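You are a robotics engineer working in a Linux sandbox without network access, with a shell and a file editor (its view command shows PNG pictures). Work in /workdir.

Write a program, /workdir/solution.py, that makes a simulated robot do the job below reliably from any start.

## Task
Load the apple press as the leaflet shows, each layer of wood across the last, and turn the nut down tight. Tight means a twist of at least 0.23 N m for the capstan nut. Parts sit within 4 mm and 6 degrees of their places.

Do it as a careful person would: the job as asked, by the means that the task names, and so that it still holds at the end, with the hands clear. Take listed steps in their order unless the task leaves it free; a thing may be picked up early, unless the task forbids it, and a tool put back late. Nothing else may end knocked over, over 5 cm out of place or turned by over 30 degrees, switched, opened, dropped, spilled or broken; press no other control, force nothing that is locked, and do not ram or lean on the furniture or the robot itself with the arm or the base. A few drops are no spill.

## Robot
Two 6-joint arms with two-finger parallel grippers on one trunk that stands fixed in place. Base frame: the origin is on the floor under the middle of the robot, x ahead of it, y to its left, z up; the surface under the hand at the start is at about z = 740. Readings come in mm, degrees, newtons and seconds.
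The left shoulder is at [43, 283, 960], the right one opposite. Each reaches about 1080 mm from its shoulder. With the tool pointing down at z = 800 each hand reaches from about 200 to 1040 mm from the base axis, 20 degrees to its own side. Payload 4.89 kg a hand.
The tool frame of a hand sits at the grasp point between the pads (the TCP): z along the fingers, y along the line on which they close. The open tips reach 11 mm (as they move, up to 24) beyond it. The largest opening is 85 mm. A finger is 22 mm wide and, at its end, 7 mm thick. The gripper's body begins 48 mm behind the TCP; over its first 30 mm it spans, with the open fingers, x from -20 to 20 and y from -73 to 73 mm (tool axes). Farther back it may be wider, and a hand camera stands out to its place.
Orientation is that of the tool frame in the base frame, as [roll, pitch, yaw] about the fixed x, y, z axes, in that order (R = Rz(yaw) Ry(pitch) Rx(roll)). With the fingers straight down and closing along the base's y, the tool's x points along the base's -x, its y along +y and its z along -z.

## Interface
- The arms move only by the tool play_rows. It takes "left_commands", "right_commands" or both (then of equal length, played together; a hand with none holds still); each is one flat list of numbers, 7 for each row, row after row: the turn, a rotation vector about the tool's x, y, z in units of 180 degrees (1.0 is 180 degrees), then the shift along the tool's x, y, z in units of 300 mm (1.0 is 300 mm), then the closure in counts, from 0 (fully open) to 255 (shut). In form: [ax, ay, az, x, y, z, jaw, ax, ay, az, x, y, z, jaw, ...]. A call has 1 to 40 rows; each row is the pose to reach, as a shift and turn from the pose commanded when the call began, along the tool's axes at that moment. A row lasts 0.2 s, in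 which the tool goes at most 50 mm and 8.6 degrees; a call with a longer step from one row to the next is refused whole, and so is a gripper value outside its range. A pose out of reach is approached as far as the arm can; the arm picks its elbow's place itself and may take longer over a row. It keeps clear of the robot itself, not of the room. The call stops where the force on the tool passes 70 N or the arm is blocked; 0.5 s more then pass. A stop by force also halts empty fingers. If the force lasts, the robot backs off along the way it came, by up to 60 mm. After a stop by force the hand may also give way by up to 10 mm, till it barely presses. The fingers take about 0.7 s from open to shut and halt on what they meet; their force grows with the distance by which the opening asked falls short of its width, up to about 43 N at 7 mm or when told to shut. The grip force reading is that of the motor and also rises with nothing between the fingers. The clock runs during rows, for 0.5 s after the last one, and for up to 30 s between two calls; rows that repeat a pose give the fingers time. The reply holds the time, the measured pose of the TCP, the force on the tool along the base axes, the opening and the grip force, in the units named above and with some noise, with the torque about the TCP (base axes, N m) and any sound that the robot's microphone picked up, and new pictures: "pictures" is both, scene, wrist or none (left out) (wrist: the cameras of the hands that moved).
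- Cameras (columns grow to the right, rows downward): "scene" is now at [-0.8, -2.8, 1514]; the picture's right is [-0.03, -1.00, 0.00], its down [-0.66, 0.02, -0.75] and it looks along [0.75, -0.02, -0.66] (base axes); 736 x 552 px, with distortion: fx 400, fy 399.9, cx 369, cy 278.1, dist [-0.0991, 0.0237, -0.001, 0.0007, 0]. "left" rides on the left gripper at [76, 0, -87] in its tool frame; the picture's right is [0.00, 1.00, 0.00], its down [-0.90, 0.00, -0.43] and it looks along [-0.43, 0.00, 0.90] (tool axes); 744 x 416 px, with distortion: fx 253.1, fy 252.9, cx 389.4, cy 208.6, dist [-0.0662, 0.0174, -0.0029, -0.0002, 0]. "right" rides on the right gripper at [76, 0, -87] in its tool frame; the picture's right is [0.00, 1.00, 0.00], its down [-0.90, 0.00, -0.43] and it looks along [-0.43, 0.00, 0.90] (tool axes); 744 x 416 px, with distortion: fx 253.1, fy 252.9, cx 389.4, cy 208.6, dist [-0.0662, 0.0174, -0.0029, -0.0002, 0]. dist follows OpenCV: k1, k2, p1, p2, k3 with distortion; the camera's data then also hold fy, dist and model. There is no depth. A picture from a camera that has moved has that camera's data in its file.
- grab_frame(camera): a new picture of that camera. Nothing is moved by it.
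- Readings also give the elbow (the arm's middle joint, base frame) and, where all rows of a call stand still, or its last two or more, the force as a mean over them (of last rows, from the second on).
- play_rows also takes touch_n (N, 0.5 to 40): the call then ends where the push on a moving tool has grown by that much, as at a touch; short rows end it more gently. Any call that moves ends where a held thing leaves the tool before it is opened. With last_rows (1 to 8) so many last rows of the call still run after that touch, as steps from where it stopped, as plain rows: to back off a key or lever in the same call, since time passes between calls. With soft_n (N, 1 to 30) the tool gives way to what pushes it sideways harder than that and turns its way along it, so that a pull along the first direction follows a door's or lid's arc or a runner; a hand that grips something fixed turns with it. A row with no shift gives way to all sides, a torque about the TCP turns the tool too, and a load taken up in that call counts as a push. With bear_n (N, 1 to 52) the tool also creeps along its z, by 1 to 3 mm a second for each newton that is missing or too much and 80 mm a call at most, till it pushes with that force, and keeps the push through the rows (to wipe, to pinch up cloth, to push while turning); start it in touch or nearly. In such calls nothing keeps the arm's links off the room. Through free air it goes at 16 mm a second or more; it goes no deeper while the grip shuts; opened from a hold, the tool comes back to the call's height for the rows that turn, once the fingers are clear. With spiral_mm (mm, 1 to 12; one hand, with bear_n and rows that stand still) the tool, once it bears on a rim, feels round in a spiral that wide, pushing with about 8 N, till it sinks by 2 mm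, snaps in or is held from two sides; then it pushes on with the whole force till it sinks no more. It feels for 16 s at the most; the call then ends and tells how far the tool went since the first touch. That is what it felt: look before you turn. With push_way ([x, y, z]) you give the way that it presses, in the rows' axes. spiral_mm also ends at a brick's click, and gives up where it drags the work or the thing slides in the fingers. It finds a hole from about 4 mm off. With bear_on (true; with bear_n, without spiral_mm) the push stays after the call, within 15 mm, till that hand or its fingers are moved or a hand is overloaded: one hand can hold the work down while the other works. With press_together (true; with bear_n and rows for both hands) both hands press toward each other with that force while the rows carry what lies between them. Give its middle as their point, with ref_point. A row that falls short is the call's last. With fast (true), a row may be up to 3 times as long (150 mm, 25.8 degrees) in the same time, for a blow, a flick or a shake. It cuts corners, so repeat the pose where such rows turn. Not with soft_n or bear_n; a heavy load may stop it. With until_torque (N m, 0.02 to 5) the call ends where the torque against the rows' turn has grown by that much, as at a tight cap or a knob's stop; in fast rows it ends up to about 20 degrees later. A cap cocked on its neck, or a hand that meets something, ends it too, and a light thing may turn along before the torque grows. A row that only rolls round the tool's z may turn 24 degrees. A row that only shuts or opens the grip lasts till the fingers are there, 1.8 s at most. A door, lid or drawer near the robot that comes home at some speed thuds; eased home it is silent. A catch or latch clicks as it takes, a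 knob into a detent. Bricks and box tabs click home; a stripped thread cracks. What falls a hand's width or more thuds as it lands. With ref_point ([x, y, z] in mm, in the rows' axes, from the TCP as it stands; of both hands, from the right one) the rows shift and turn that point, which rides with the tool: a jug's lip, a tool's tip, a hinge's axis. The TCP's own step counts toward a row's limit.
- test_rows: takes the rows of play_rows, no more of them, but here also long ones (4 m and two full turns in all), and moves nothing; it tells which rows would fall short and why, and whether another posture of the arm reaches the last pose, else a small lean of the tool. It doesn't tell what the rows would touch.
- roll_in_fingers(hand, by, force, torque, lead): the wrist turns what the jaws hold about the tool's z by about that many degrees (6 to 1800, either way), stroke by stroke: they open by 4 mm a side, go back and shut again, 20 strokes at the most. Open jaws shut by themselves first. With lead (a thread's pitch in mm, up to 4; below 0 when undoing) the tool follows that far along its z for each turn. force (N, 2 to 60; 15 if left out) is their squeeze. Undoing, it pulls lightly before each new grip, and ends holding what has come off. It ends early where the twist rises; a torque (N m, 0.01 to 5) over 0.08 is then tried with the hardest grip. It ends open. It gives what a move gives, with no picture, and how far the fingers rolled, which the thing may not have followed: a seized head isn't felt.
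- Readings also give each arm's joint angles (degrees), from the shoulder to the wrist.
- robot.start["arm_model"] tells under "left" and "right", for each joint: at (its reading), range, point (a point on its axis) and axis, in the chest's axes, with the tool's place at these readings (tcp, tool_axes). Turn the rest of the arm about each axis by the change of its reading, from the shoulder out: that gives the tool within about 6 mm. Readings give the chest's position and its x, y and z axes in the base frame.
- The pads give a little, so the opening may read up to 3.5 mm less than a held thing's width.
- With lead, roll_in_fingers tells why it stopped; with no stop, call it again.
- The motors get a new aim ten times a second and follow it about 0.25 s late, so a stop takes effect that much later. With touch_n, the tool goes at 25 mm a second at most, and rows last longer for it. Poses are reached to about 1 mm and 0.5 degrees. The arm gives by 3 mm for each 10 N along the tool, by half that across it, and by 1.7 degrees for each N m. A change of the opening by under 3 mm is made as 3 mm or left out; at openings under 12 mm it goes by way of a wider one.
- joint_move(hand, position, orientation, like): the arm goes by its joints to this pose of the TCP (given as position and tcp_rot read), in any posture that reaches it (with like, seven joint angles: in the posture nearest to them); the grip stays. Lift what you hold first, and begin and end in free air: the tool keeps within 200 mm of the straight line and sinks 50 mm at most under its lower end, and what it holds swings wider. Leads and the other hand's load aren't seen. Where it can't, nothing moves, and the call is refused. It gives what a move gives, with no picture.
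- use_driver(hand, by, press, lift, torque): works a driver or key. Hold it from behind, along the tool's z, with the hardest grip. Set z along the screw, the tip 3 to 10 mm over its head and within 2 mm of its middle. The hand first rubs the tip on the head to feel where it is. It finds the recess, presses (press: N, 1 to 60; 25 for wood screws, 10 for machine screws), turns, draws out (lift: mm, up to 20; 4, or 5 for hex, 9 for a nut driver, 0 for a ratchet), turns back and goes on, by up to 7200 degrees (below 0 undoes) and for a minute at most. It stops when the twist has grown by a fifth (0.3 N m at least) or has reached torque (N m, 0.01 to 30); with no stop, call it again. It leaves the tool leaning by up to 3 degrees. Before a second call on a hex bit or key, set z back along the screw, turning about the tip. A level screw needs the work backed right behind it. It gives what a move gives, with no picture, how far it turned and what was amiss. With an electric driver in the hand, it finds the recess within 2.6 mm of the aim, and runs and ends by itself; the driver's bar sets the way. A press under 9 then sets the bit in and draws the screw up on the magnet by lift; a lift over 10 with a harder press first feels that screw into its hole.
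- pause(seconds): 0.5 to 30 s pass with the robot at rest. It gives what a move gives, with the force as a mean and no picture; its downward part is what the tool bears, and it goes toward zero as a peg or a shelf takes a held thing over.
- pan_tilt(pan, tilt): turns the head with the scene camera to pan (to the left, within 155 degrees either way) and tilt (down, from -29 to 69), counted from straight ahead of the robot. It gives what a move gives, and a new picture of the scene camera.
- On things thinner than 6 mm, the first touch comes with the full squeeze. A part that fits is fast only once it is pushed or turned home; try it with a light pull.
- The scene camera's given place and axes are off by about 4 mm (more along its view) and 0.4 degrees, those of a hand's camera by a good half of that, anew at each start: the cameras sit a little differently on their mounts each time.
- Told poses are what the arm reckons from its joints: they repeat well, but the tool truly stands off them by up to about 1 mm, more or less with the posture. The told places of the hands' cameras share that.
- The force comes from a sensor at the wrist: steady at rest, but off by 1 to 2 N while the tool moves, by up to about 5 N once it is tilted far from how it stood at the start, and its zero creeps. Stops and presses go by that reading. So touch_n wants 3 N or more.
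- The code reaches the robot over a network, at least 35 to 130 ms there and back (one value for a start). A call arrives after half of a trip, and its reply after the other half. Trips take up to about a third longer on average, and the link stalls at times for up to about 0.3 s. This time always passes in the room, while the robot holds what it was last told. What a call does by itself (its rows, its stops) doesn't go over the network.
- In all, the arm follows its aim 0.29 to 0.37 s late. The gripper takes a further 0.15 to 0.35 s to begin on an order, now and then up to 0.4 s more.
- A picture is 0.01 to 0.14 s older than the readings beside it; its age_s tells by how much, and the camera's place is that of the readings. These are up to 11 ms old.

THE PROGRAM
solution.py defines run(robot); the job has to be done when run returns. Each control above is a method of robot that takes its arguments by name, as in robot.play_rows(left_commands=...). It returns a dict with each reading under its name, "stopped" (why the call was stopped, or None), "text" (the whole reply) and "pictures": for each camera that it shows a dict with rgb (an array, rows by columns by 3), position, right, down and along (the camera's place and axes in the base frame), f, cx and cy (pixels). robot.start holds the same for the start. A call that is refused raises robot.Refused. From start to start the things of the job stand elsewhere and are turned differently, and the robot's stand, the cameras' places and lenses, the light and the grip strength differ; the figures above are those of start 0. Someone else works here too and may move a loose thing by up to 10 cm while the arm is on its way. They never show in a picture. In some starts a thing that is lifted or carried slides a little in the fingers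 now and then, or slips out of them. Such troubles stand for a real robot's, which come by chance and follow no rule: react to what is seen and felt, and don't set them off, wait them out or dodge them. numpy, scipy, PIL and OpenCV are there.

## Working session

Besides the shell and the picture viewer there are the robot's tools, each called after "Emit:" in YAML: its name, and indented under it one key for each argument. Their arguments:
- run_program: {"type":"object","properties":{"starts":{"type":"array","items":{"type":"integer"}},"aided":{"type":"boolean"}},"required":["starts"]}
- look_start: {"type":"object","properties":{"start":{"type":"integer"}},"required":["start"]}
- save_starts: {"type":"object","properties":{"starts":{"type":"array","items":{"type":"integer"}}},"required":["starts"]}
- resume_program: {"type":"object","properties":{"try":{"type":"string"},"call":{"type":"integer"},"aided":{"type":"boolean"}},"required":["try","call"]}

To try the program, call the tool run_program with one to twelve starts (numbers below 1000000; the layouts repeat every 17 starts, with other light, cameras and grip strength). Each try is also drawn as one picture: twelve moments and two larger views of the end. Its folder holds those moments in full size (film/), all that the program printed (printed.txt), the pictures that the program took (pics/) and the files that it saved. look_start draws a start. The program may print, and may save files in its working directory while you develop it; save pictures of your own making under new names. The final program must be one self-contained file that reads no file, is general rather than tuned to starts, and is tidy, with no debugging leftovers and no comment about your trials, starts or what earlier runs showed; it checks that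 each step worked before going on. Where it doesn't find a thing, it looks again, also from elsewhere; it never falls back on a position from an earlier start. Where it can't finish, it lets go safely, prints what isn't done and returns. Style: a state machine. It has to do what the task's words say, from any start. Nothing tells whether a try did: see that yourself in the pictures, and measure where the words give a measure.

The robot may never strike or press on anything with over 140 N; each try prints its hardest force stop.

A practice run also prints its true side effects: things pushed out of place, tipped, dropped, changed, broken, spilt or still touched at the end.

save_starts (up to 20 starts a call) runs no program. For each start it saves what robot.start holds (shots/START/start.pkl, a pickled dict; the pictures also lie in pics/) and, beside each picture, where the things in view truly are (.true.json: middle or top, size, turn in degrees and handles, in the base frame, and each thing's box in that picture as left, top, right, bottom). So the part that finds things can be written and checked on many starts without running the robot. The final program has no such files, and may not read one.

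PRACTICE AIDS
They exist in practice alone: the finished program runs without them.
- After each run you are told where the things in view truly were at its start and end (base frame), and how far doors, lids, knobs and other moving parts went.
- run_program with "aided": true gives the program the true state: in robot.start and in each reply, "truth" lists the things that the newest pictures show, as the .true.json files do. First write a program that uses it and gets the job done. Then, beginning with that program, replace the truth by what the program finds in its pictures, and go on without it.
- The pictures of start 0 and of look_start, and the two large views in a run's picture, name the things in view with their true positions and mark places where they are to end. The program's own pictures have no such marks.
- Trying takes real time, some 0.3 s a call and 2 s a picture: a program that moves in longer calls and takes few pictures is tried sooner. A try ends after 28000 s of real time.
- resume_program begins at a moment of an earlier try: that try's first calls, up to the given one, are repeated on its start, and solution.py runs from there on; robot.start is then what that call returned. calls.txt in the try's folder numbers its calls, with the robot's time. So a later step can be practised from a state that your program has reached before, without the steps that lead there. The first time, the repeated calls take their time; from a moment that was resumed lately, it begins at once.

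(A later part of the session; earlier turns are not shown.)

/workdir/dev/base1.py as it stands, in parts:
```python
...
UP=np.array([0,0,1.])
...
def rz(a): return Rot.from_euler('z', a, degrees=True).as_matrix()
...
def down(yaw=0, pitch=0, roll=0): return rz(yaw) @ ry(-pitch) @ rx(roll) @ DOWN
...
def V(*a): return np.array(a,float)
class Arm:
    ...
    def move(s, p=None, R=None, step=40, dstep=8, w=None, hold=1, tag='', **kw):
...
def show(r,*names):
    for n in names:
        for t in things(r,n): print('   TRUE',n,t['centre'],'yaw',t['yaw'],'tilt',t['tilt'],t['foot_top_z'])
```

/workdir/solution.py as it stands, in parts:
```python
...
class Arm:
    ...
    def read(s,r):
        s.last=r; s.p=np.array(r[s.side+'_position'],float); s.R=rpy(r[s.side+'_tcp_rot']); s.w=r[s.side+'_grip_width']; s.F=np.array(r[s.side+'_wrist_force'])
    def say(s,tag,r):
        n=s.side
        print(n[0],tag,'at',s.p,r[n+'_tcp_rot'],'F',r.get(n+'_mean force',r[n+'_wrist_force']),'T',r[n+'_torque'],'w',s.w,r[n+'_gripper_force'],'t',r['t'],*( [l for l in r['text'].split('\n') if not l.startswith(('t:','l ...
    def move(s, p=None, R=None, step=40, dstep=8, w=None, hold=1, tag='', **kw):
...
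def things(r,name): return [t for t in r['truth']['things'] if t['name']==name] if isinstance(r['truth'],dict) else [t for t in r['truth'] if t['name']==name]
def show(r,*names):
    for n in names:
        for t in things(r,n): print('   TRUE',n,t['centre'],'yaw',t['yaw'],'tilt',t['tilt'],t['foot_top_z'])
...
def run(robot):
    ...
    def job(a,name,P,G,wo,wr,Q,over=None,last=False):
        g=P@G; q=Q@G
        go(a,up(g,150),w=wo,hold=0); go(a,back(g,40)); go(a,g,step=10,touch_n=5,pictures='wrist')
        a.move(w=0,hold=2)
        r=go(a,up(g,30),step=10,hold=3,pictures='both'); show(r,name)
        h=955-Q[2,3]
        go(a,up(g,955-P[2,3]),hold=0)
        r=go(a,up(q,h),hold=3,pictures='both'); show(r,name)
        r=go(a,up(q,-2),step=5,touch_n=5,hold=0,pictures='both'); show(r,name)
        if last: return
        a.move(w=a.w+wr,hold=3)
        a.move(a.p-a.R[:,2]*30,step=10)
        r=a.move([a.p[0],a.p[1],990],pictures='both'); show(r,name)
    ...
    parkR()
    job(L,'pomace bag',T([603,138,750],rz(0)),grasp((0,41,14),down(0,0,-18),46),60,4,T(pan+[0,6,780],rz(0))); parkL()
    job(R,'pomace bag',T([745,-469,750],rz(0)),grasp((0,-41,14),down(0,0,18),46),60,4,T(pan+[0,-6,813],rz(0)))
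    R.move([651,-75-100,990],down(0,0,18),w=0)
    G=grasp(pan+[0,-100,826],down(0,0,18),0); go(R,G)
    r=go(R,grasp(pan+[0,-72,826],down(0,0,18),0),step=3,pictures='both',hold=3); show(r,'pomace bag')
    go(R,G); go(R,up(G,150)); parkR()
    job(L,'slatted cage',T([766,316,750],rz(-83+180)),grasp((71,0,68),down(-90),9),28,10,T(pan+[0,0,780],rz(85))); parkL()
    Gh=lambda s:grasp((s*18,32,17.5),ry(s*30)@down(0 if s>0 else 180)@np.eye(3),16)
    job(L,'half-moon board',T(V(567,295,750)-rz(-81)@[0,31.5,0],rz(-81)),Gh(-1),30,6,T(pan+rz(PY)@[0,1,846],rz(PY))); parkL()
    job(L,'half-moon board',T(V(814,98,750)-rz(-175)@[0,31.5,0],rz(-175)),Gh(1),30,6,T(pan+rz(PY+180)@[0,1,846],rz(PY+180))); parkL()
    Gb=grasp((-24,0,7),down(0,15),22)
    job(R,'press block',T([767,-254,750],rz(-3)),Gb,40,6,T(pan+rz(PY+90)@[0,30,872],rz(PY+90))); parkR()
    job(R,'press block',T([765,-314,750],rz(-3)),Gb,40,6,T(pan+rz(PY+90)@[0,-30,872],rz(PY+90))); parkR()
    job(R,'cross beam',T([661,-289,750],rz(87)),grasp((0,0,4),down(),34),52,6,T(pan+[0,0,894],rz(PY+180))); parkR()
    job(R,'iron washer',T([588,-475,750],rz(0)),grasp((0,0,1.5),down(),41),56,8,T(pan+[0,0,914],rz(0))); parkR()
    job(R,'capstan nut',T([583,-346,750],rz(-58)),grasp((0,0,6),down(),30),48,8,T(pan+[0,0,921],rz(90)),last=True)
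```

```bash
cd /workdir; cp solution.py dev/exp1.py
python3 - <<'E'
import re
L=open('runs/010_start11/printed.txt').read().split('\n')
n=0
for l in L:
    if 'TRUE' in l:
        l=re.sub(r'\.0','',l)
        if re.search(r'76[0-6]\]',l) : continue
        print('     ',l[8:]); continue
    n+=1
    m=re.search(r'at (\[.*?\]).*F (\[.*?\]) T (\[.*?\]) w (\S+) (\S+) t \S+(.*)',l)
    if m and (m[6] or (float(m[5])>5 and 'mean' not in l and abs(eval(m[2])[2])>0)) and (n<100 or n>100 and n<112): print(n,m[1],'Fz',eval(m[2])[2],'w',m[4],m[5],m[6][:70])
E
```

```text
5 [602.9 186.1 786. ] Fz 2.65 w 48.4 38.8 
6 [603.4 185.2 813.6] Fz -2.83 w 48.4 38.7 
      pomace bag [604, 139, 794] yaw -89 tilt 1 [776, 812]
7 [603.1 185.9 989.9] Fz -3.4 w 48.4 38.8 
8 [650.1 -21.3 989.6] Fz -3.16 w 48.4 38.8 
      pomace bag [651, -67, 970] yaw -90 tilt 0 [953, 987]
9 [651.5 -22.2 823.8] Fz -1.7 w 48.4 38.7  stopped in row 36 (left hand): the force on the tool changed by as mu
      pomace bag [652, -69, 805] yaw -90 tilt 0 [788, 822]
      pomace bag [651, -74, 796] yaw -92 tilt 0 [780, 813]
17 [ 745.1 -516.3  785.8] Fz 2.19 w 49.3 39.0 
18 [ 745.1 -517.2  813.6] Fz -3.36 w 49.3 40.1 
      pomace bag [651, -74, 796] yaw -92 tilt 0 [780, 813]
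      pomace bag [744, -471, 794] yaw 63 tilt 1 [777, 811]
19 [ 744.6 -516.8  989.5] Fz -4.0 w 49.3 39.3 
20 [ 652.5 -128.9  990.3] Fz -3.26 w 49.3 39.7 
      pomace bag [651, -74, 796] yaw -92 tilt 0 [780, 813]
      pomace bag [652, -82, 971] yaw 63 tilt 0 [955, 988]
21 [ 651.7 -129.1  848.9] Fz -2.5 w 49.3 39.5  stopped in row 29 (right hand): the force on the tool changed by as m
      pomace bag [651, -74, 796] yaw -92 tilt 0 [780, 813]
      pomace bag [651, -82, 830] yaw 63 tilt 0 [813, 846]
      pomace bag [651, -74, 796] yaw -92 tilt 0 [780, 813]
      pomace bag [651, -82, 829] yaw 63 tilt 0 [813, 846]
25 [ 651.  -174.9  989.9] Fz -0.6 w 0.0 28.2 
27 [ 651.3 -155.2  849.3] Fz 1.82 w 0.0 28.0 
      pomace bag [651, -73, 796] yaw -92 tilt 0 [780, 813]
      pomace bag [651, -75, 829] yaw 64 tilt 0 [813, 846]
28 [ 650.7 -182.   848.9] Fz -0.7 w 0.0 28.4 
29 [ 651.1 -183.   999.1] Fz -0.7 w 0.0 27.8 
30 [ 520.  -399.6 1050.4] Fz 0.1 w 0.0 27.7 
34 [757.7 386.4 843.6] Fz 2.16 w 10.8 40.0 
35 [756.9 386.3 871.5] Fz -3.25 w 10.8 39.6 
      slatted cage [764, 317, 817] yaw -85 tilt 1 [772, 862]
36 [ 757.1  387.5 1047.5] Fz -3.6 w 10.8 39.9 
37 [ 658.5   -4.8 1046.9] Fz -3.19 w 10.8 40.1 
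      slatted cage [652, -75, 993] yaw -96 tilt 1 [948, 1038]
38 [658.   -3.8 875.9] Fz -1.6 w 10.8 39.9  stopped in row 36 (left hand): the force on the tool changed by as mu
      slatted cage [652, -74, 823] yaw -96 tilt 0 [780, 865]
      slatted cage [652, -74, 822] yaw -97 tilt 0 [780, 865]
46 [562.5 324.8 789. ] Fz -0.28 w 16.1 39.7 
47 [563.1 325.  818.5] Fz -1.36 w 16.1 39.8 
      half-moon board [568, 295, 793] yaw -81 tilt 1 [779, 807]
48 [561.8 324.4 994. ] Fz -1.4 w 16.1 39.5 
49 [687.8 -47.5 992.7] Fz -1.62 w 16.1 39.6 
      half-moon board [685, -76, 968] yaw -95 tilt 0 [954, 981]
50 [686.3 -47.4 884.5] Fz -0.2 w 16.1 39.8  stopped in row 23 (left hand): the force on the tool changed by as mu
      half-moon board [684, -76, 859] yaw -95 tilt 0 [846, 872]
      half-moon board [684, -76, 859] yaw -95 tilt 0 [846, 872]
58 [784.1  94.8 788.9] Fz 0.99 w 16.1 39.3 
59 [784.2  94.7 818.3] Fz -0.17 w 16.1 40.0 
      half-moon board [684, -76, 859] yaw -95 tilt 0 [846, 872]
      half-moon board [814, 99, 792] yaw -175 tilt 0 [779, 806]
60 [783.8  95.  994. ] Fz -0.2 w 16.1 39.6 
61 [754.2  69.9 993.7] Fz -0.7 w 16.1 39.6  left hand out of reach, approached as far as the arm can: row 3 (row 
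      half-moon board [684, -76, 859] yaw -95 tilt 0 [846, 872]
      half-moon board [784, 65, 968] yaw 168 tilt 0 [955, 981]
62 [751.9  67.4 992.2] Fz -0.1 w 16.1 39.8  left hand out of reach, approached as far as the arm can: row 2 (row 
      half-moon board [684, -76, 859] yaw -95 tilt 0 [846, 872]
      half-moon board [781, 62, 967] yaw 167 tilt 0 [953, 980]
63 [751.9  67.4 992.2] Fz 0.23 w 22.0 0.1  heard: thud
      half-moon board [684, -76, 859] yaw -95 tilt 0 [846, 872]
      half-moon board [779, 46, 759] yaw 170 tilt 11 [738, 779]
66 [735.7  70.5 990.2] Fz 0.9 w 22.0 0.0  left hand out of reach, approached as far as the arm can: row 1 (row 
70 [ 736.5 -252.4  780.2] Fz 0.4 w 22.0 39.6 
71 [ 737.  -252.4  811. ] Fz -0.71 w 22.0 40.1 
      press block [769, -254, 792] yaw -93 tilt 0 [781, 803]
72 [ 737.3 -252.7  984.8] Fz -0.7 w 22.0 39.9 
73 [624.8 -42.1 985.1] Fz -0.08 w 22.0 39.4 
      press block [656, -45, 966] yaw -95 tilt 0 [955, 977]
74 [623.4 -41.9 901.8] Fz 3.1 w 22.0 40.2 
      press block [655, -45, 883] yaw -95 tilt 0 [871, 894]
      press block [652, -45, 874] yaw -95 tilt 20 [846, 902]
82 [ 734.7 -311.7  780.3] Fz 0.07 w 22.0 39.6 
83 [ 734.2 -313.   810.7] Fz -0.59 w 22.0 39.7 
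      press block [652, -45, 874] yaw -95 tilt 20 [846, 902]
      press block [765, -314, 791] yaw -93 tilt 0 [780, 802]
84 [ 734.4 -311.8  984.9] Fz -0.4 w 22.0 39.7 
85 [ 618.4 -102.2  983.8] Fz 0.05 w 22.0 40.6 
      press block [652, -45, 874] yaw -95 tilt 20 [846, 902]
      press block [649, -105, 965] yaw -95 tilt 0 [954, 976]
86 [ 619.  -102.3  901.5] Fz 2.2 w 22.0 39.9 
      press block [652, -45, 874] yaw -95 tilt 20 [846, 902]
      press block [649, -105, 883] yaw -95 tilt 1 [871, 894]
      press block [652, -45, 874] yaw -95 tilt 20 [846, 902]
      press block [647, -105, 874] yaw -95 tilt 20 [846, 902]
94 [ 660.9 -288.9  778. ] Fz 0.51 w 34.1 39.7 
95 [ 660.7 -288.9  806.9] Fz -1.0 w 34.1 39.1 
      cross beam [661, -289, 789] yaw -93 tilt 0 [779, 799]
96 [ 660.8 -289.   982.9] Fz -0.7 w 34.1 39.8 
97 [650.4 -74.3 980.8] Fz -0.37 w 34.1 39.6 
      cross beam [650, -75, 963] yaw -94 tilt 0 [953, 973]
98 [650.8 -75.2 920.2] Fz 0.7 w 34.1 39.3 
      cross beam [651, -75, 902] yaw -95 tilt 0 [892, 912]
      cross beam [651, -75, 901] yaw -95 tilt 6 [889, 913]
105 [ 588.3 -475.   777.6] Fz 1.4 w 56.4 0.5  stopped in row 6 (right hand): the force on the tool changed by as mu
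106 [ 588.5 -474.8  780.8] Fz 7.43 w 0.0 30.1 
107 [ 588.  -475.3  798.7] Fz -0.3 w 0.0 28.0  stopped in row 3 (right hand): the held thing left the tool; the comm
      iron washer [588, -475, 753] yaw 109 tilt 0 [750, 757]
108 [ 587.7 -475.3  979.8] Fz -0.9 w 0.0 28.2 
109 [650.9 -74.3 977.7] Fz -0.11 w 0.0 27.8 
      iron washer [588, -475, 753] yaw 109 tilt 0 [750, 757]
110 [651.5 -74.6 963.8] Fz 1.1 w 0.0 28.4  stopped in row 5 (right hand): the force on the tool changed by as mu
      iron washer [588, -475, 753] yaw 109 tilt 0 [750, 757]
      iron washer [588, -475, 753] yaw 109 tilt 0 [750, 757]
      capstan nut [583, -346, 794] yaw 122 tilt 1 [779, 810]
      capstan nut [651, -75, 969] yaw -90 tilt 0 [954, 985]
      capstan nut [651, -75, 948] yaw -90 tilt 0 [933, 963]
```

```bash
cd /workdir
sed -i 's/Gh=lambda s:grasp((s\*18,32,17.5),ry(s\*30)@down(0 if s>0 else 180)@np.eye(3),16)/Gh=lambda s:grasp((s*18,32,17.5),ry(s*30)@down(180),16)/; s/T(\[588,-475,750\],rz(0)),grasp((0,0,1.5),down(),41)/T([588,-475,750],rz(90)),grasp((0,0,2),down(),41)/' dev/exp1.py
cat >> dev/exp1.py <<'E'
    R.say('end',R.last)
E
cp dev/exp1.py solution.py; sed -i 's/^def show(r,\*names):/def show(r,*names):\n    return/' solution.py; sed -i "s/^        print(n\[0\],tag,'at'/        if r['stopped'] or 'reach' in r['text'] or 'heard' in r['text']: print(n[0],tag,'at'/; s/pictures='both'/pictures='wrist'/g" solution.py
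```

```text
(no output)
```

Emit:
run_program:
  starts: [11]
  aided: true

```text
start 11: the program ran to its end; ended at 291 s after 122 calls; force stops 0; side effects: ap nut is still touched; picture: runs/011_start11/film.png
truly, at the start (base frame, mm): apple press pan middle [651.0, -75.0, 840.0], turned 85.0 degrees; slatted cage middle [766.0, 316.0, 792.0], turned -83.0 degrees; pomace bag middle [603.0, 138.0, 766.0], turned -90.0 degrees; pomace bag middle [745.0, -469.0, 766.0], turned 63.0 degrees; half-moon board middle [567.0, 295.0, 763.0], turned -81.0 degrees; press block middle [767.0, -254.0, 761.0], turned -93.0 degrees; half-moon board middle [814.0, 98.0, 763.0], turned -175.0 degrees; press block middle [765.0, -314.0, 761.0], turned -93.0 degrees; cross beam middle [661.0, -289.0, 760.0], turned -93.0 degrees; iron washer middle [588.0, -475.0, 753.0], turned 109.0 degrees; capstan nut middle [583.0, -346.0, 765.0], turned 122.0 degrees; block board middle [683.0, -360.0, 749.0], turned -93.0 degrees; cage board middle [680.0, 210.0, 745.0], turned -90.0 degrees; apple press leaflet middle [956.0, -459.0, 873.0], turned -91.0 degrees
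truly, at the end (base frame, mm): apple press pan middle [651.0, -75.0, 840.0], turned 85.0 degrees; slatted cage middle [652.0, -75.0, 822.0], turned -96.0 degrees; pomace bag middle [652.0, -73.0, 796.0], turned -91.0 degrees; pomace bag middle [652.0, -76.0, 829.0], turned 64.0 degrees; half-moon board middle [683.0, -76.0, 859.0], turned -95.0 degrees; press block middle [655.0, -46.0, 883.0], turned -95.0 degrees; half-moon board middle [620.0, -71.0, 859.0], turned 85.0 degrees; press block middle [649.0, -104.0, 883.0], turned -95.0 degrees; cross beam middle [651.0, -75.0, 904.0], turned -95.0 degrees; iron washer middle [652.0, -75.0, 917.0], turned 19.0 degrees; capstan nut middle [651.0, -75.0, 948.0], turned -90.0 degrees; cage board middle [680.0, 210.0, 745.0], turned -90.0 degrees; block board middle [683.0, -360.0, 749.0], turned -93.0 degrees; small red t-shirt middle [961.0, -71.0, 772.0], its own corners (two of the hem, then the upper outer ends) [[876.0, -86.0, 742.0], [953.0, -67.0, 741.0], [1009.0, -170.0, 741.0], [904.0, 3.0, 741.0]], the middle of its top edge [1051.0, -99.0, 742.0], 21% lying open
l  to [651.  -21.3 812.8] at [651.5 -23.  822.1] [-161.3, 0.3, 179.7] F [0.0, -1.1, -2.8] T [-0.22, 0.03, -0.05] w 48.4 38.7 t 24.3 stopped in row 36 (left hand): the force on the tool changed by as much as was asked; the commanded pose now lies on the row's line, as far along as the tool got
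r  to [ 651.  -128.7  845.8] at [ 652.2 -129.3  849.5] [162.0, 0.2, -179.9] F [0.0, 0.3, -2.8] T [-0.12, -0.01, 0.02] w 48.7 39.3 t 54.8 stopped in row 29 (right hand): the force on the tool changed by as much as was asked; the commanded pose now lies on the row's line, as far along as the tool got
l  to [657.2  -4.3 870.5] at [658.3  -4.3 875.6] [-179.7, 0.4, 175.1] F [0.1, 0.0, -1.7] T [0.17, -0.04, -0.01] w 10.8 40.2 t 95.4 stopped in row 36 (left hand): the force on the tool changed by as much as was asked; the commanded pose now lies on the row's line, as far along as the tool got
r  to [651.  -75.  919.4] at [651.2 -75.2 921.5] [-179.9, 0.0, -94.9] F [-0.4, 0.0, 1.1] T [0.02, -0.06, 0.04] w 34.1 39.9 t 237.1 stopped in row 13 (right hand): the force on the tool changed by as much as was asked; the commanded pose now lies on the row's line, as far along as the tool got
r  to [651.  -75.  936.6] at [651.5 -75.  938.3] [180.0, 0.3, 179.9] F [0.0, 0.0, 0.4] T [-0.05, 0.02, 0.04] w 41.9 39.9 t 264.5 stopped in row 9 (right hand): the force on the tool changed by as much as was asked; the commanded pose now lies on the row's line, as far along as the tool got
r  to [651.  -75.  948.7] at [651.5 -74.7 962.3] [-179.7, 0.1, -89.7] F [-0.1, 0.2, -1.8] T [0.02, 0.0, 0.03] w 30.4 39.8 t 291.3 stopped in row 7 (right hand): the force on the tool changed by as much as was asked; the commanded pose now lies on the row's line, as far along as the tool got
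r end at [651.5 -74.7 962.3] [-179.7, 0.1, -89.7] F [-0.1, 0.2, -1.8] T [0.02, 0.0, 0.03] w 30.4 39.8 t 291.3 stopped in row 7 (right hand): the force on the tool changed by as much as was asked; the commanded pose now lies on the row's line, as far along as the tool got
```

```bash
cd /workdir; cat dev/base1.py > solution.py; cat >> solution.py <<'E'
def run(robot):
    R = Arm(robot, 'right'); R.say=lambda *a:None
    tot=0
    for s in range(9):
        out=[]
        for k in range(4):
            r=R.move(R.p-UP*0.5,rz(-45)@R.R,dstep=7.5,until_torque=0.35,hold=2,w=0,**({'bear_n':6} if s==0 else {}))
            out.append((round(R.p[2],1),r['right_torque'][2],r['right_wrist_force'][2]))
            if r['stopped'] or 'heard' in r['text']: break
        print(s,out,R.p[:2],r['right_tcp_rot'],r['stopped'],[l for l in r['text'].split('\n') if 'heard' in l or 'reach' in l])
        show(robot.grab_frame(camera='right'),'capstan nut')
        if r['stopped']: break
        R.move(w=44,hold=3); P=R.p.copy(); M=R.R.copy()
        R.move(P+UP*30,hold=0); R.move(P+UP*30,rz(90)@M,hold=0); R.move(P+UP*30,rz(180)@M,hold=0); R.move(P,rz(180)@M,touch_n=5); R.move(w=0,hold=2)
    for k in range(4):
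        r=R.move(R.p,rz(-3)@R.R,dstep=1,hold=2); print(r['right_tcp_rot'],r['right_torque'],r['right_wrist_force'],[l for l in r['text'].split('\n') if 'heard' in l])
    R.move(w=44,hold=3); r=R.move(R.p+UP*60,pictures='both'); print(r['right_torque'])
E
```

```text
(no output)
```

Emit:
resume_program:
  try: "runs/011_start11"
  call: 122
  aided: true

```text
start 11: the program ran to its end; ended at 515 s after 105 calls; force stops 0; side effects: none; picture: runs/012_start11/film.png
truly, at the start (base frame, mm): apple press pan middle [651.0, -75.0, 840.0], turned 85.0 degrees; slatted cage middle [766.0, 316.0, 792.0], turned -83.0 degrees; pomace bag middle [603.0, 138.0, 766.0], turned -90.0 degrees; pomace bag middle [745.0, -469.0, 766.0], turned 63.0 degrees; half-moon board middle [567.0, 295.0, 763.0], turned -81.0 degrees; press block middle [767.0, -254.0, 761.0], turned -93.0 degrees; half-moon board middle [814.0, 98.0, 763.0], turned -175.0 degrees; press block middle [765.0, -314.0, 761.0], turned -93.0 degrees; cross beam middle [661.0, -289.0, 760.0], turned -93.0 degrees; iron washer middle [588.0, -475.0, 753.0], turned 109.0 degrees; capstan nut middle [583.0, -346.0, 765.0], turned 122.0 degrees; block board middle [683.0, -360.0, 749.0], turned -93.0 degrees; cage board middle [680.0, 210.0, 745.0], turned -90.0 degrees; apple press leaflet middle [956.0, -459.0, 873.0], turned -91.0 degrees
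truly, at the end (base frame, mm): apple press pan middle [651.0, -75.0, 840.0], turned 85.0 degrees; slatted cage middle [652.0, -75.0, 822.0], turned -96.0 degrees; pomace bag middle [652.0, -73.0, 796.0], turned -91.0 degrees; pomace bag middle [652.0, -76.0, 829.0], turned 64.0 degrees; half-moon board middle [683.0, -76.0, 859.0], turned -95.0 degrees; press block middle [655.0, -46.0, 883.0], turned -95.0 degrees; half-moon board middle [620.0, -71.0, 859.0], turned 85.0 degrees; press block middle [649.0, -104.0, 883.0], turned -95.0 degrees; cross beam middle [651.0, -75.0, 904.0], turned -95.0 degrees; iron washer middle [652.0, -75.0, 917.0], turned 19.0 degrees; capstan nut middle [651.0, -75.0, 939.0], turned 78.0 degrees; cage board middle [680.0, 210.0, 745.0], turned -90.0 degrees; small red t-shirt middle [961.0, -71.0, 772.0], its own corners (two of the hem, then the upper outer ends) [[876.0, -86.0, 742.0], [953.0, -67.0, 741.0], [1009.0, -170.0, 741.0], [904.0, 3.0, 741.0]], the middle of its top edge [1051.0, -99.0, 742.0], 21% lying open; block board middle [683.0, -360.0, 749.0], turned -93.0 degrees
0 [(np.float64(962.1), 0.08, 4.3), (np.float64(961.8), 0.11, 4.3), (np.float64(961.6), 0.09, 4.1), (np.float64(961.4), 0.07, 4.5)] [651.7 -75.7] [-179.6, 0.1, 90.3] None []
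   TRUE capstan nut [651.0, -75.0, 947.0] yaw 90.0 tilt 0 [932.0, 962.0]
1 [(np.float64(961.6), 0.1, 2.5), (np.float64(961.4), 0.08, 2.2), (np.float64(961.3), 0.08, 2.1), (np.float64(961.1), 0.08, 2.2)] [651.6 -74.6] [-179.8, 0.0, 90.4] None []
   TRUE capstan nut [651.0, -75.0, 946.0] yaw -90.0 tilt 0 [931.0, 961.0]
2 [(np.float64(961.8), 0.09, 2.7), (np.float64(961.6), 0.1, 2.5), (np.float64(961.0), 0.07, 2.4), (np.float64(960.8), 0.1, 3.1)] [651.5 -75.5] [-179.9, 0.1, 90.3] None []
   TRUE capstan nut [651.0, -75.0, 945.0] yaw 90.0 tilt 0 [930.0, 960.0]
3 [(np.float64(960.8), 0.07, 0.0), (np.float64(960.5), 0.09, 2.3), (np.float64(960.2), 0.08, 2.4), (np.float64(959.9), 0.08, 2.6)] [651.5 -74.9] [-180.0, 0.1, 90.2] None []
   TRUE capstan nut [651.0, -75.0, 944.0] yaw -90.0 tilt 0 [929.0, 959.0]
4 [(np.float64(960.4), 0.08, 2.9), (np.float64(960.1), 0.08, 3.0), (np.float64(959.8), 0.09, 3.0), (np.float64(959.5), 0.07, 3.1)] [651.6 -75.1] [179.9, 0.4, 90.1] None []
   TRUE capstan nut [651.0, -75.0, 943.0] yaw 90.0 tilt 0 [928.0, 958.0]
5 [(np.float64(957.9), 0.03, -0.3), (np.float64(957.7), 0.07, -0.2), (np.float64(957.3), 0.09, 2.3), (np.float64(957.1), 0.08, 2.2)] [651.7 -75.3] [179.8, 0.4, 89.9] None []
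   TRUE capstan nut [651.0, -75.0, 942.0] yaw -90.0 tilt 0 [927.0, 957.0]
6 [(np.float64(956.1), 0.05, -0.7), (np.float64(955.9), 0.09, 0.2), (np.float64(955.6), 0.08, 2.3), (np.float64(955.4), 0.07, 2.8)] [651.4 -75.2] [179.6, 0.4, 89.9] None []
   TRUE capstan nut [651.0, -75.0, 941.0] yaw 90.0 tilt 0 [926.0, 956.0]
7 [(np.float64(954.6), 0.05, 0.2), (np.float64(954.4), 0.08, 2.6), (np.float64(954.0), 0.09, 3.1), (np.float64(953.8), 0.08, 2.6)] [651.7 -74.9] [179.6, 0.4, 89.7] None []
   TRUE capstan nut [651.0, -75.0, 940.0] yaw -90.0 tilt 0 [925.0, 955.0]
8 [(np.float64(951.7), 0.08, -0.1), (np.float64(951.4), 0.09, -0.2), (np.float64(951.2), 0.08, 2.5), (np.float64(950.9), 0.1, 3.1)] [651.6 -75.3] [179.5, 0.5, 89.8] None []
   TRUE capstan nut [651.0, -75.0, 939.0] yaw 89.0 tilt 0 [924.0, 954.0]
[179.5, 0.7, -93.0] [-0.02, -0.02, 0.09] [-0.2, -0.2, 0.0] []
[179.5, 0.7, -96.2] [0.0, -0.04, 0.08] [-0.4, -0.3, -0.2] []
[179.5, 0.7, -99.2] [-0.06, 0.02, 0.09] [0.1, 0.2, -0.1] []
[179.5, 0.7, -102.0] [0.03, -0.02, 0.09] [-0.2, -0.4, 0.0] []
[-0.01, -0.01, 0.05]
```

```bash
cd /workdir; tail -3 runs/012_start11/calls.txt; cat dev/base1.py > solution.py; cat >> solution.py <<'E'
def run(robot):
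    R = Arm(robot, 'right'); R.say=lambda *a:None
    P=V(651.3,-75,952.5); M=down(78)
    R.move(P+UP*30,M,w=44,hold=2); r=R.move(P,M,touch_n=5,hold=3); print('zero',r['right_torque']); R.move(w=0,hold=2)
    for s in range(9):
        out=[]
        r=R.move(R.p-UP*0.5,rz(-90)@R.R,dstep=8,until_torque=0.2,hold=1)
        out.append((float(R.p[2]),r['right_tcp_rot'][2],r['right_torque'][2],r['right_wrist_force'][2]))
        if not r['stopped']:
            r=R.move(R.p-UP*0.5,rz(-90)@R.R,dstep=8,until_torque=0.2,hold=1)
            out.append((float(R.p[2]),r['right_tcp_rot'][2],r['right_torque'][2],r['right_wrist_force'][2]))
        print(s,out,r['stopped'],[l for l in r['text'].split('\n') if 'heard' in l or 'reach' in l])
        if r['stopped']: break
        R.move(w=44,hold=3); P[2]-=1
        R.move(P+UP*30,hold=0); R.move(P+UP*30,rz(-90)@M,hold=0); R.move(P+UP*30,M,hold=0); R.move(P,M,touch_n=5); R.move(w=0,hold=2)
    show(robot.grab_frame(camera='right'),'capstan nut','cross beam')
    for k in range(14):
        r=R.move(R.p,rz(-3)@R.R,dstep=1,hold=2); print(r['right_tcp_rot'][2],r['right_torque'],r['right_wrist_force'],[l for l in r['text'].split('\n') if 'heard' in l])
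        if r['right_torque'][2]>0.75: break
    show(robot.grab_frame(camera='right'),'capstan nut','cross beam','apple press pan','iron washer')
    R.move(w=44,hold=3); r=R.move(R.p+UP*60,pictures='both'); print(r['right_torque'])
E
```

```text
225 511.5 s play_rows
226 513.4 s play_rows
227 514.8 s play_rows
```

Emit:
resume_program:
  try: "runs/012_start11"
  call: 227
  aided: true

```text
start 11: the program ran to its end; ended at 597 s after 39 calls; force stops 0; side effects: none; picture: runs/013_start11/film.png
truly, at the start (base frame, mm): apple press pan middle [651.0, -75.0, 840.0], turned 85.0 degrees; slatted cage middle [766.0, 316.0, 792.0], turned -83.0 degrees; pomace bag middle [603.0, 138.0, 766.0], turned -90.0 degrees; pomace bag middle [745.0, -469.0, 766.0], turned 63.0 degrees; half-moon board middle [567.0, 295.0, 763.0], turned -81.0 degrees; press block middle [767.0, -254.0, 761.0], turned -93.0 degrees; half-moon board middle [814.0, 98.0, 763.0], turned -175.0 degrees; press block middle [765.0, -314.0, 761.0], turned -93.0 degrees; cross beam middle [661.0, -289.0, 760.0], turned -93.0 degrees; iron washer middle [588.0, -475.0, 753.0], turned 109.0 degrees; capstan nut middle [583.0, -346.0, 765.0], turned 122.0 degrees; block board middle [683.0, -360.0, 749.0], turned -93.0 degrees; cage board middle [680.0, 210.0, 745.0], turned -90.0 degrees; apple press leaflet middle [956.0, -459.0, 873.0], turned -91.0 degrees
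truly, at the end (base frame, mm): apple press pan middle [651.0, -75.0, 840.0], turned 85.0 degrees; slatted cage middle [652.0, -75.0, 822.0], turned -96.0 degrees; pomace bag middle [652.0, -73.0, 796.0], turned -91.0 degrees; pomace bag middle [652.0, -76.0, 829.0], turned 64.0 degrees; half-moon board middle [684.0, -76.0, 859.0], turned -95.0 degrees; press block middle [655.0, -46.0, 883.0], turned -94.0 degrees; half-moon board middle [620.0, -71.0, 859.0], turned 85.0 degrees; press block middle [649.0, -105.0, 883.0], turned -95.0 degrees; cross beam middle [651.0, -76.0, 904.0], turned -94.0 degrees; iron washer middle [653.0, -75.0, 917.0], turned 20.0 degrees; capstan nut middle [651.0, -75.0, 936.0], turned -132.0 degrees; cage board middle [680.0, 210.0, 745.0], turned -90.0 degrees; small red t-shirt middle [961.0, -71.0, 772.0], its own corners (two of the hem, then the upper outer ends) [[876.0, -86.0, 742.0], [953.0, -67.0, 741.0], [1009.0, -170.0, 741.0], [904.0, 3.0, 741.0]], the middle of its top edge [1051.0, -99.0, 742.0], 21% lying open; block board middle [683.0, -360.0, 749.0], turned -93.0 degrees
zero [0.06, 0.0, 0.04]
0 [(952.2, 168.0, 0.08, 0.0), (951.7, 78.1, 0.03, 0.1)] None []
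1 [(951.3, 168.2, 0.08, -0.3), (951.0, 77.9, 0.03, -0.4)] None []
2 [(949.9, 168.2, 0.04, -0.2), (949.4, 78.4, 0.04, 0.7)] stopped in row 13 (right hand): the torque grew by the amount asked; the commanded pose is now the measured one []
   TRUE capstan nut [651.0, -75.0, 936.0] yaw -102.0 tilt 0 [921.0, 951.0]
   TRUE cross beam [651.0, -75.0, 904.0] yaw -95.0 tilt 0 [894.0, 914.0]
75.8 [0.08, 0.02, 0.23] [1.2, -0.2, -0.1] []
73.0 [0.03, -0.04, 0.24] [1.1, -0.2, 0.0] []
69.9 [0.1, 0.22, 0.34] [-0.7, -0.6, 1.1] []
67.1 [0.02, -0.04, 0.38] [-0.9, -0.6, 0.4] []
64.1 [0.08, 0.17, 0.4] [-0.1, 0.0, 0.1] []
61.2 [-0.03, -0.14, 0.45] [-1.0, -0.5, 0.7] []
58.4 [-0.04, -0.19, 0.54] [-0.9, -0.7, 0.2] []
55.3 [0.38, 0.39, 0.64] [0.5, -0.9, 0.4] []
52.4 [-0.45, -0.33, 0.43] [0.6, 0.1, -0.1] []
49.6 [-0.11, -0.15, 0.59] [-0.2, -1.0, -0.6] []
46.6 [-0.18, -0.23, 0.6] [0.7, 0.9, -0.1] []
43.4 [0.02, -0.05, 0.56] [-0.2, -1.0, -0.2] []
40.5 [0.21, -0.01, 0.57] [-0.1, -0.4, -0.1] []
37.2 [0.02, -0.02, 0.57] [0.1, 0.1, -0.1] []
   TRUE capstan nut [651.0, -75.0, 936.0] yaw -132.0 tilt 0 [921.0, 951.0]
   TRUE cross beam [651.0, -76.0, 904.0] yaw -94.0 tilt 0 [894.0, 914.0]
   TRUE apple press pan [651.0, -75.0, 840.0] yaw 85.0 tilt 0 [740.0, 940.0]
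   TRUE iron washer [653.0, -75.0, 917.0] yaw 20.0 tilt 0 [914.0, 921.0]
[0.02, -0.02, 0.03]
```

```bash
cd /workdir; ls; ls dev runs w | head -150
```

```text
dev
pics
runs
shots
solution.py
start0
w
dev:
base0.py
base1.py
cam.py
exp1.py
mont.py

runs:
002_start1
003_start4
004_start4
005_start4
006_start4
007_start2
008_start0
008_start1
008_start10
008_start11
008_start2
008_start3
008_start4
008_start5
008_start6
008_start7
008_start8
008_start9
009_start12
009_start13
009_start14
009_start15
009_start16
010_start11
011_start11
012_start11
013_start11

w:
a.png
b.png
c.png
leaflet.png
sheet0.png
sheet1.png
sheet2.png
```

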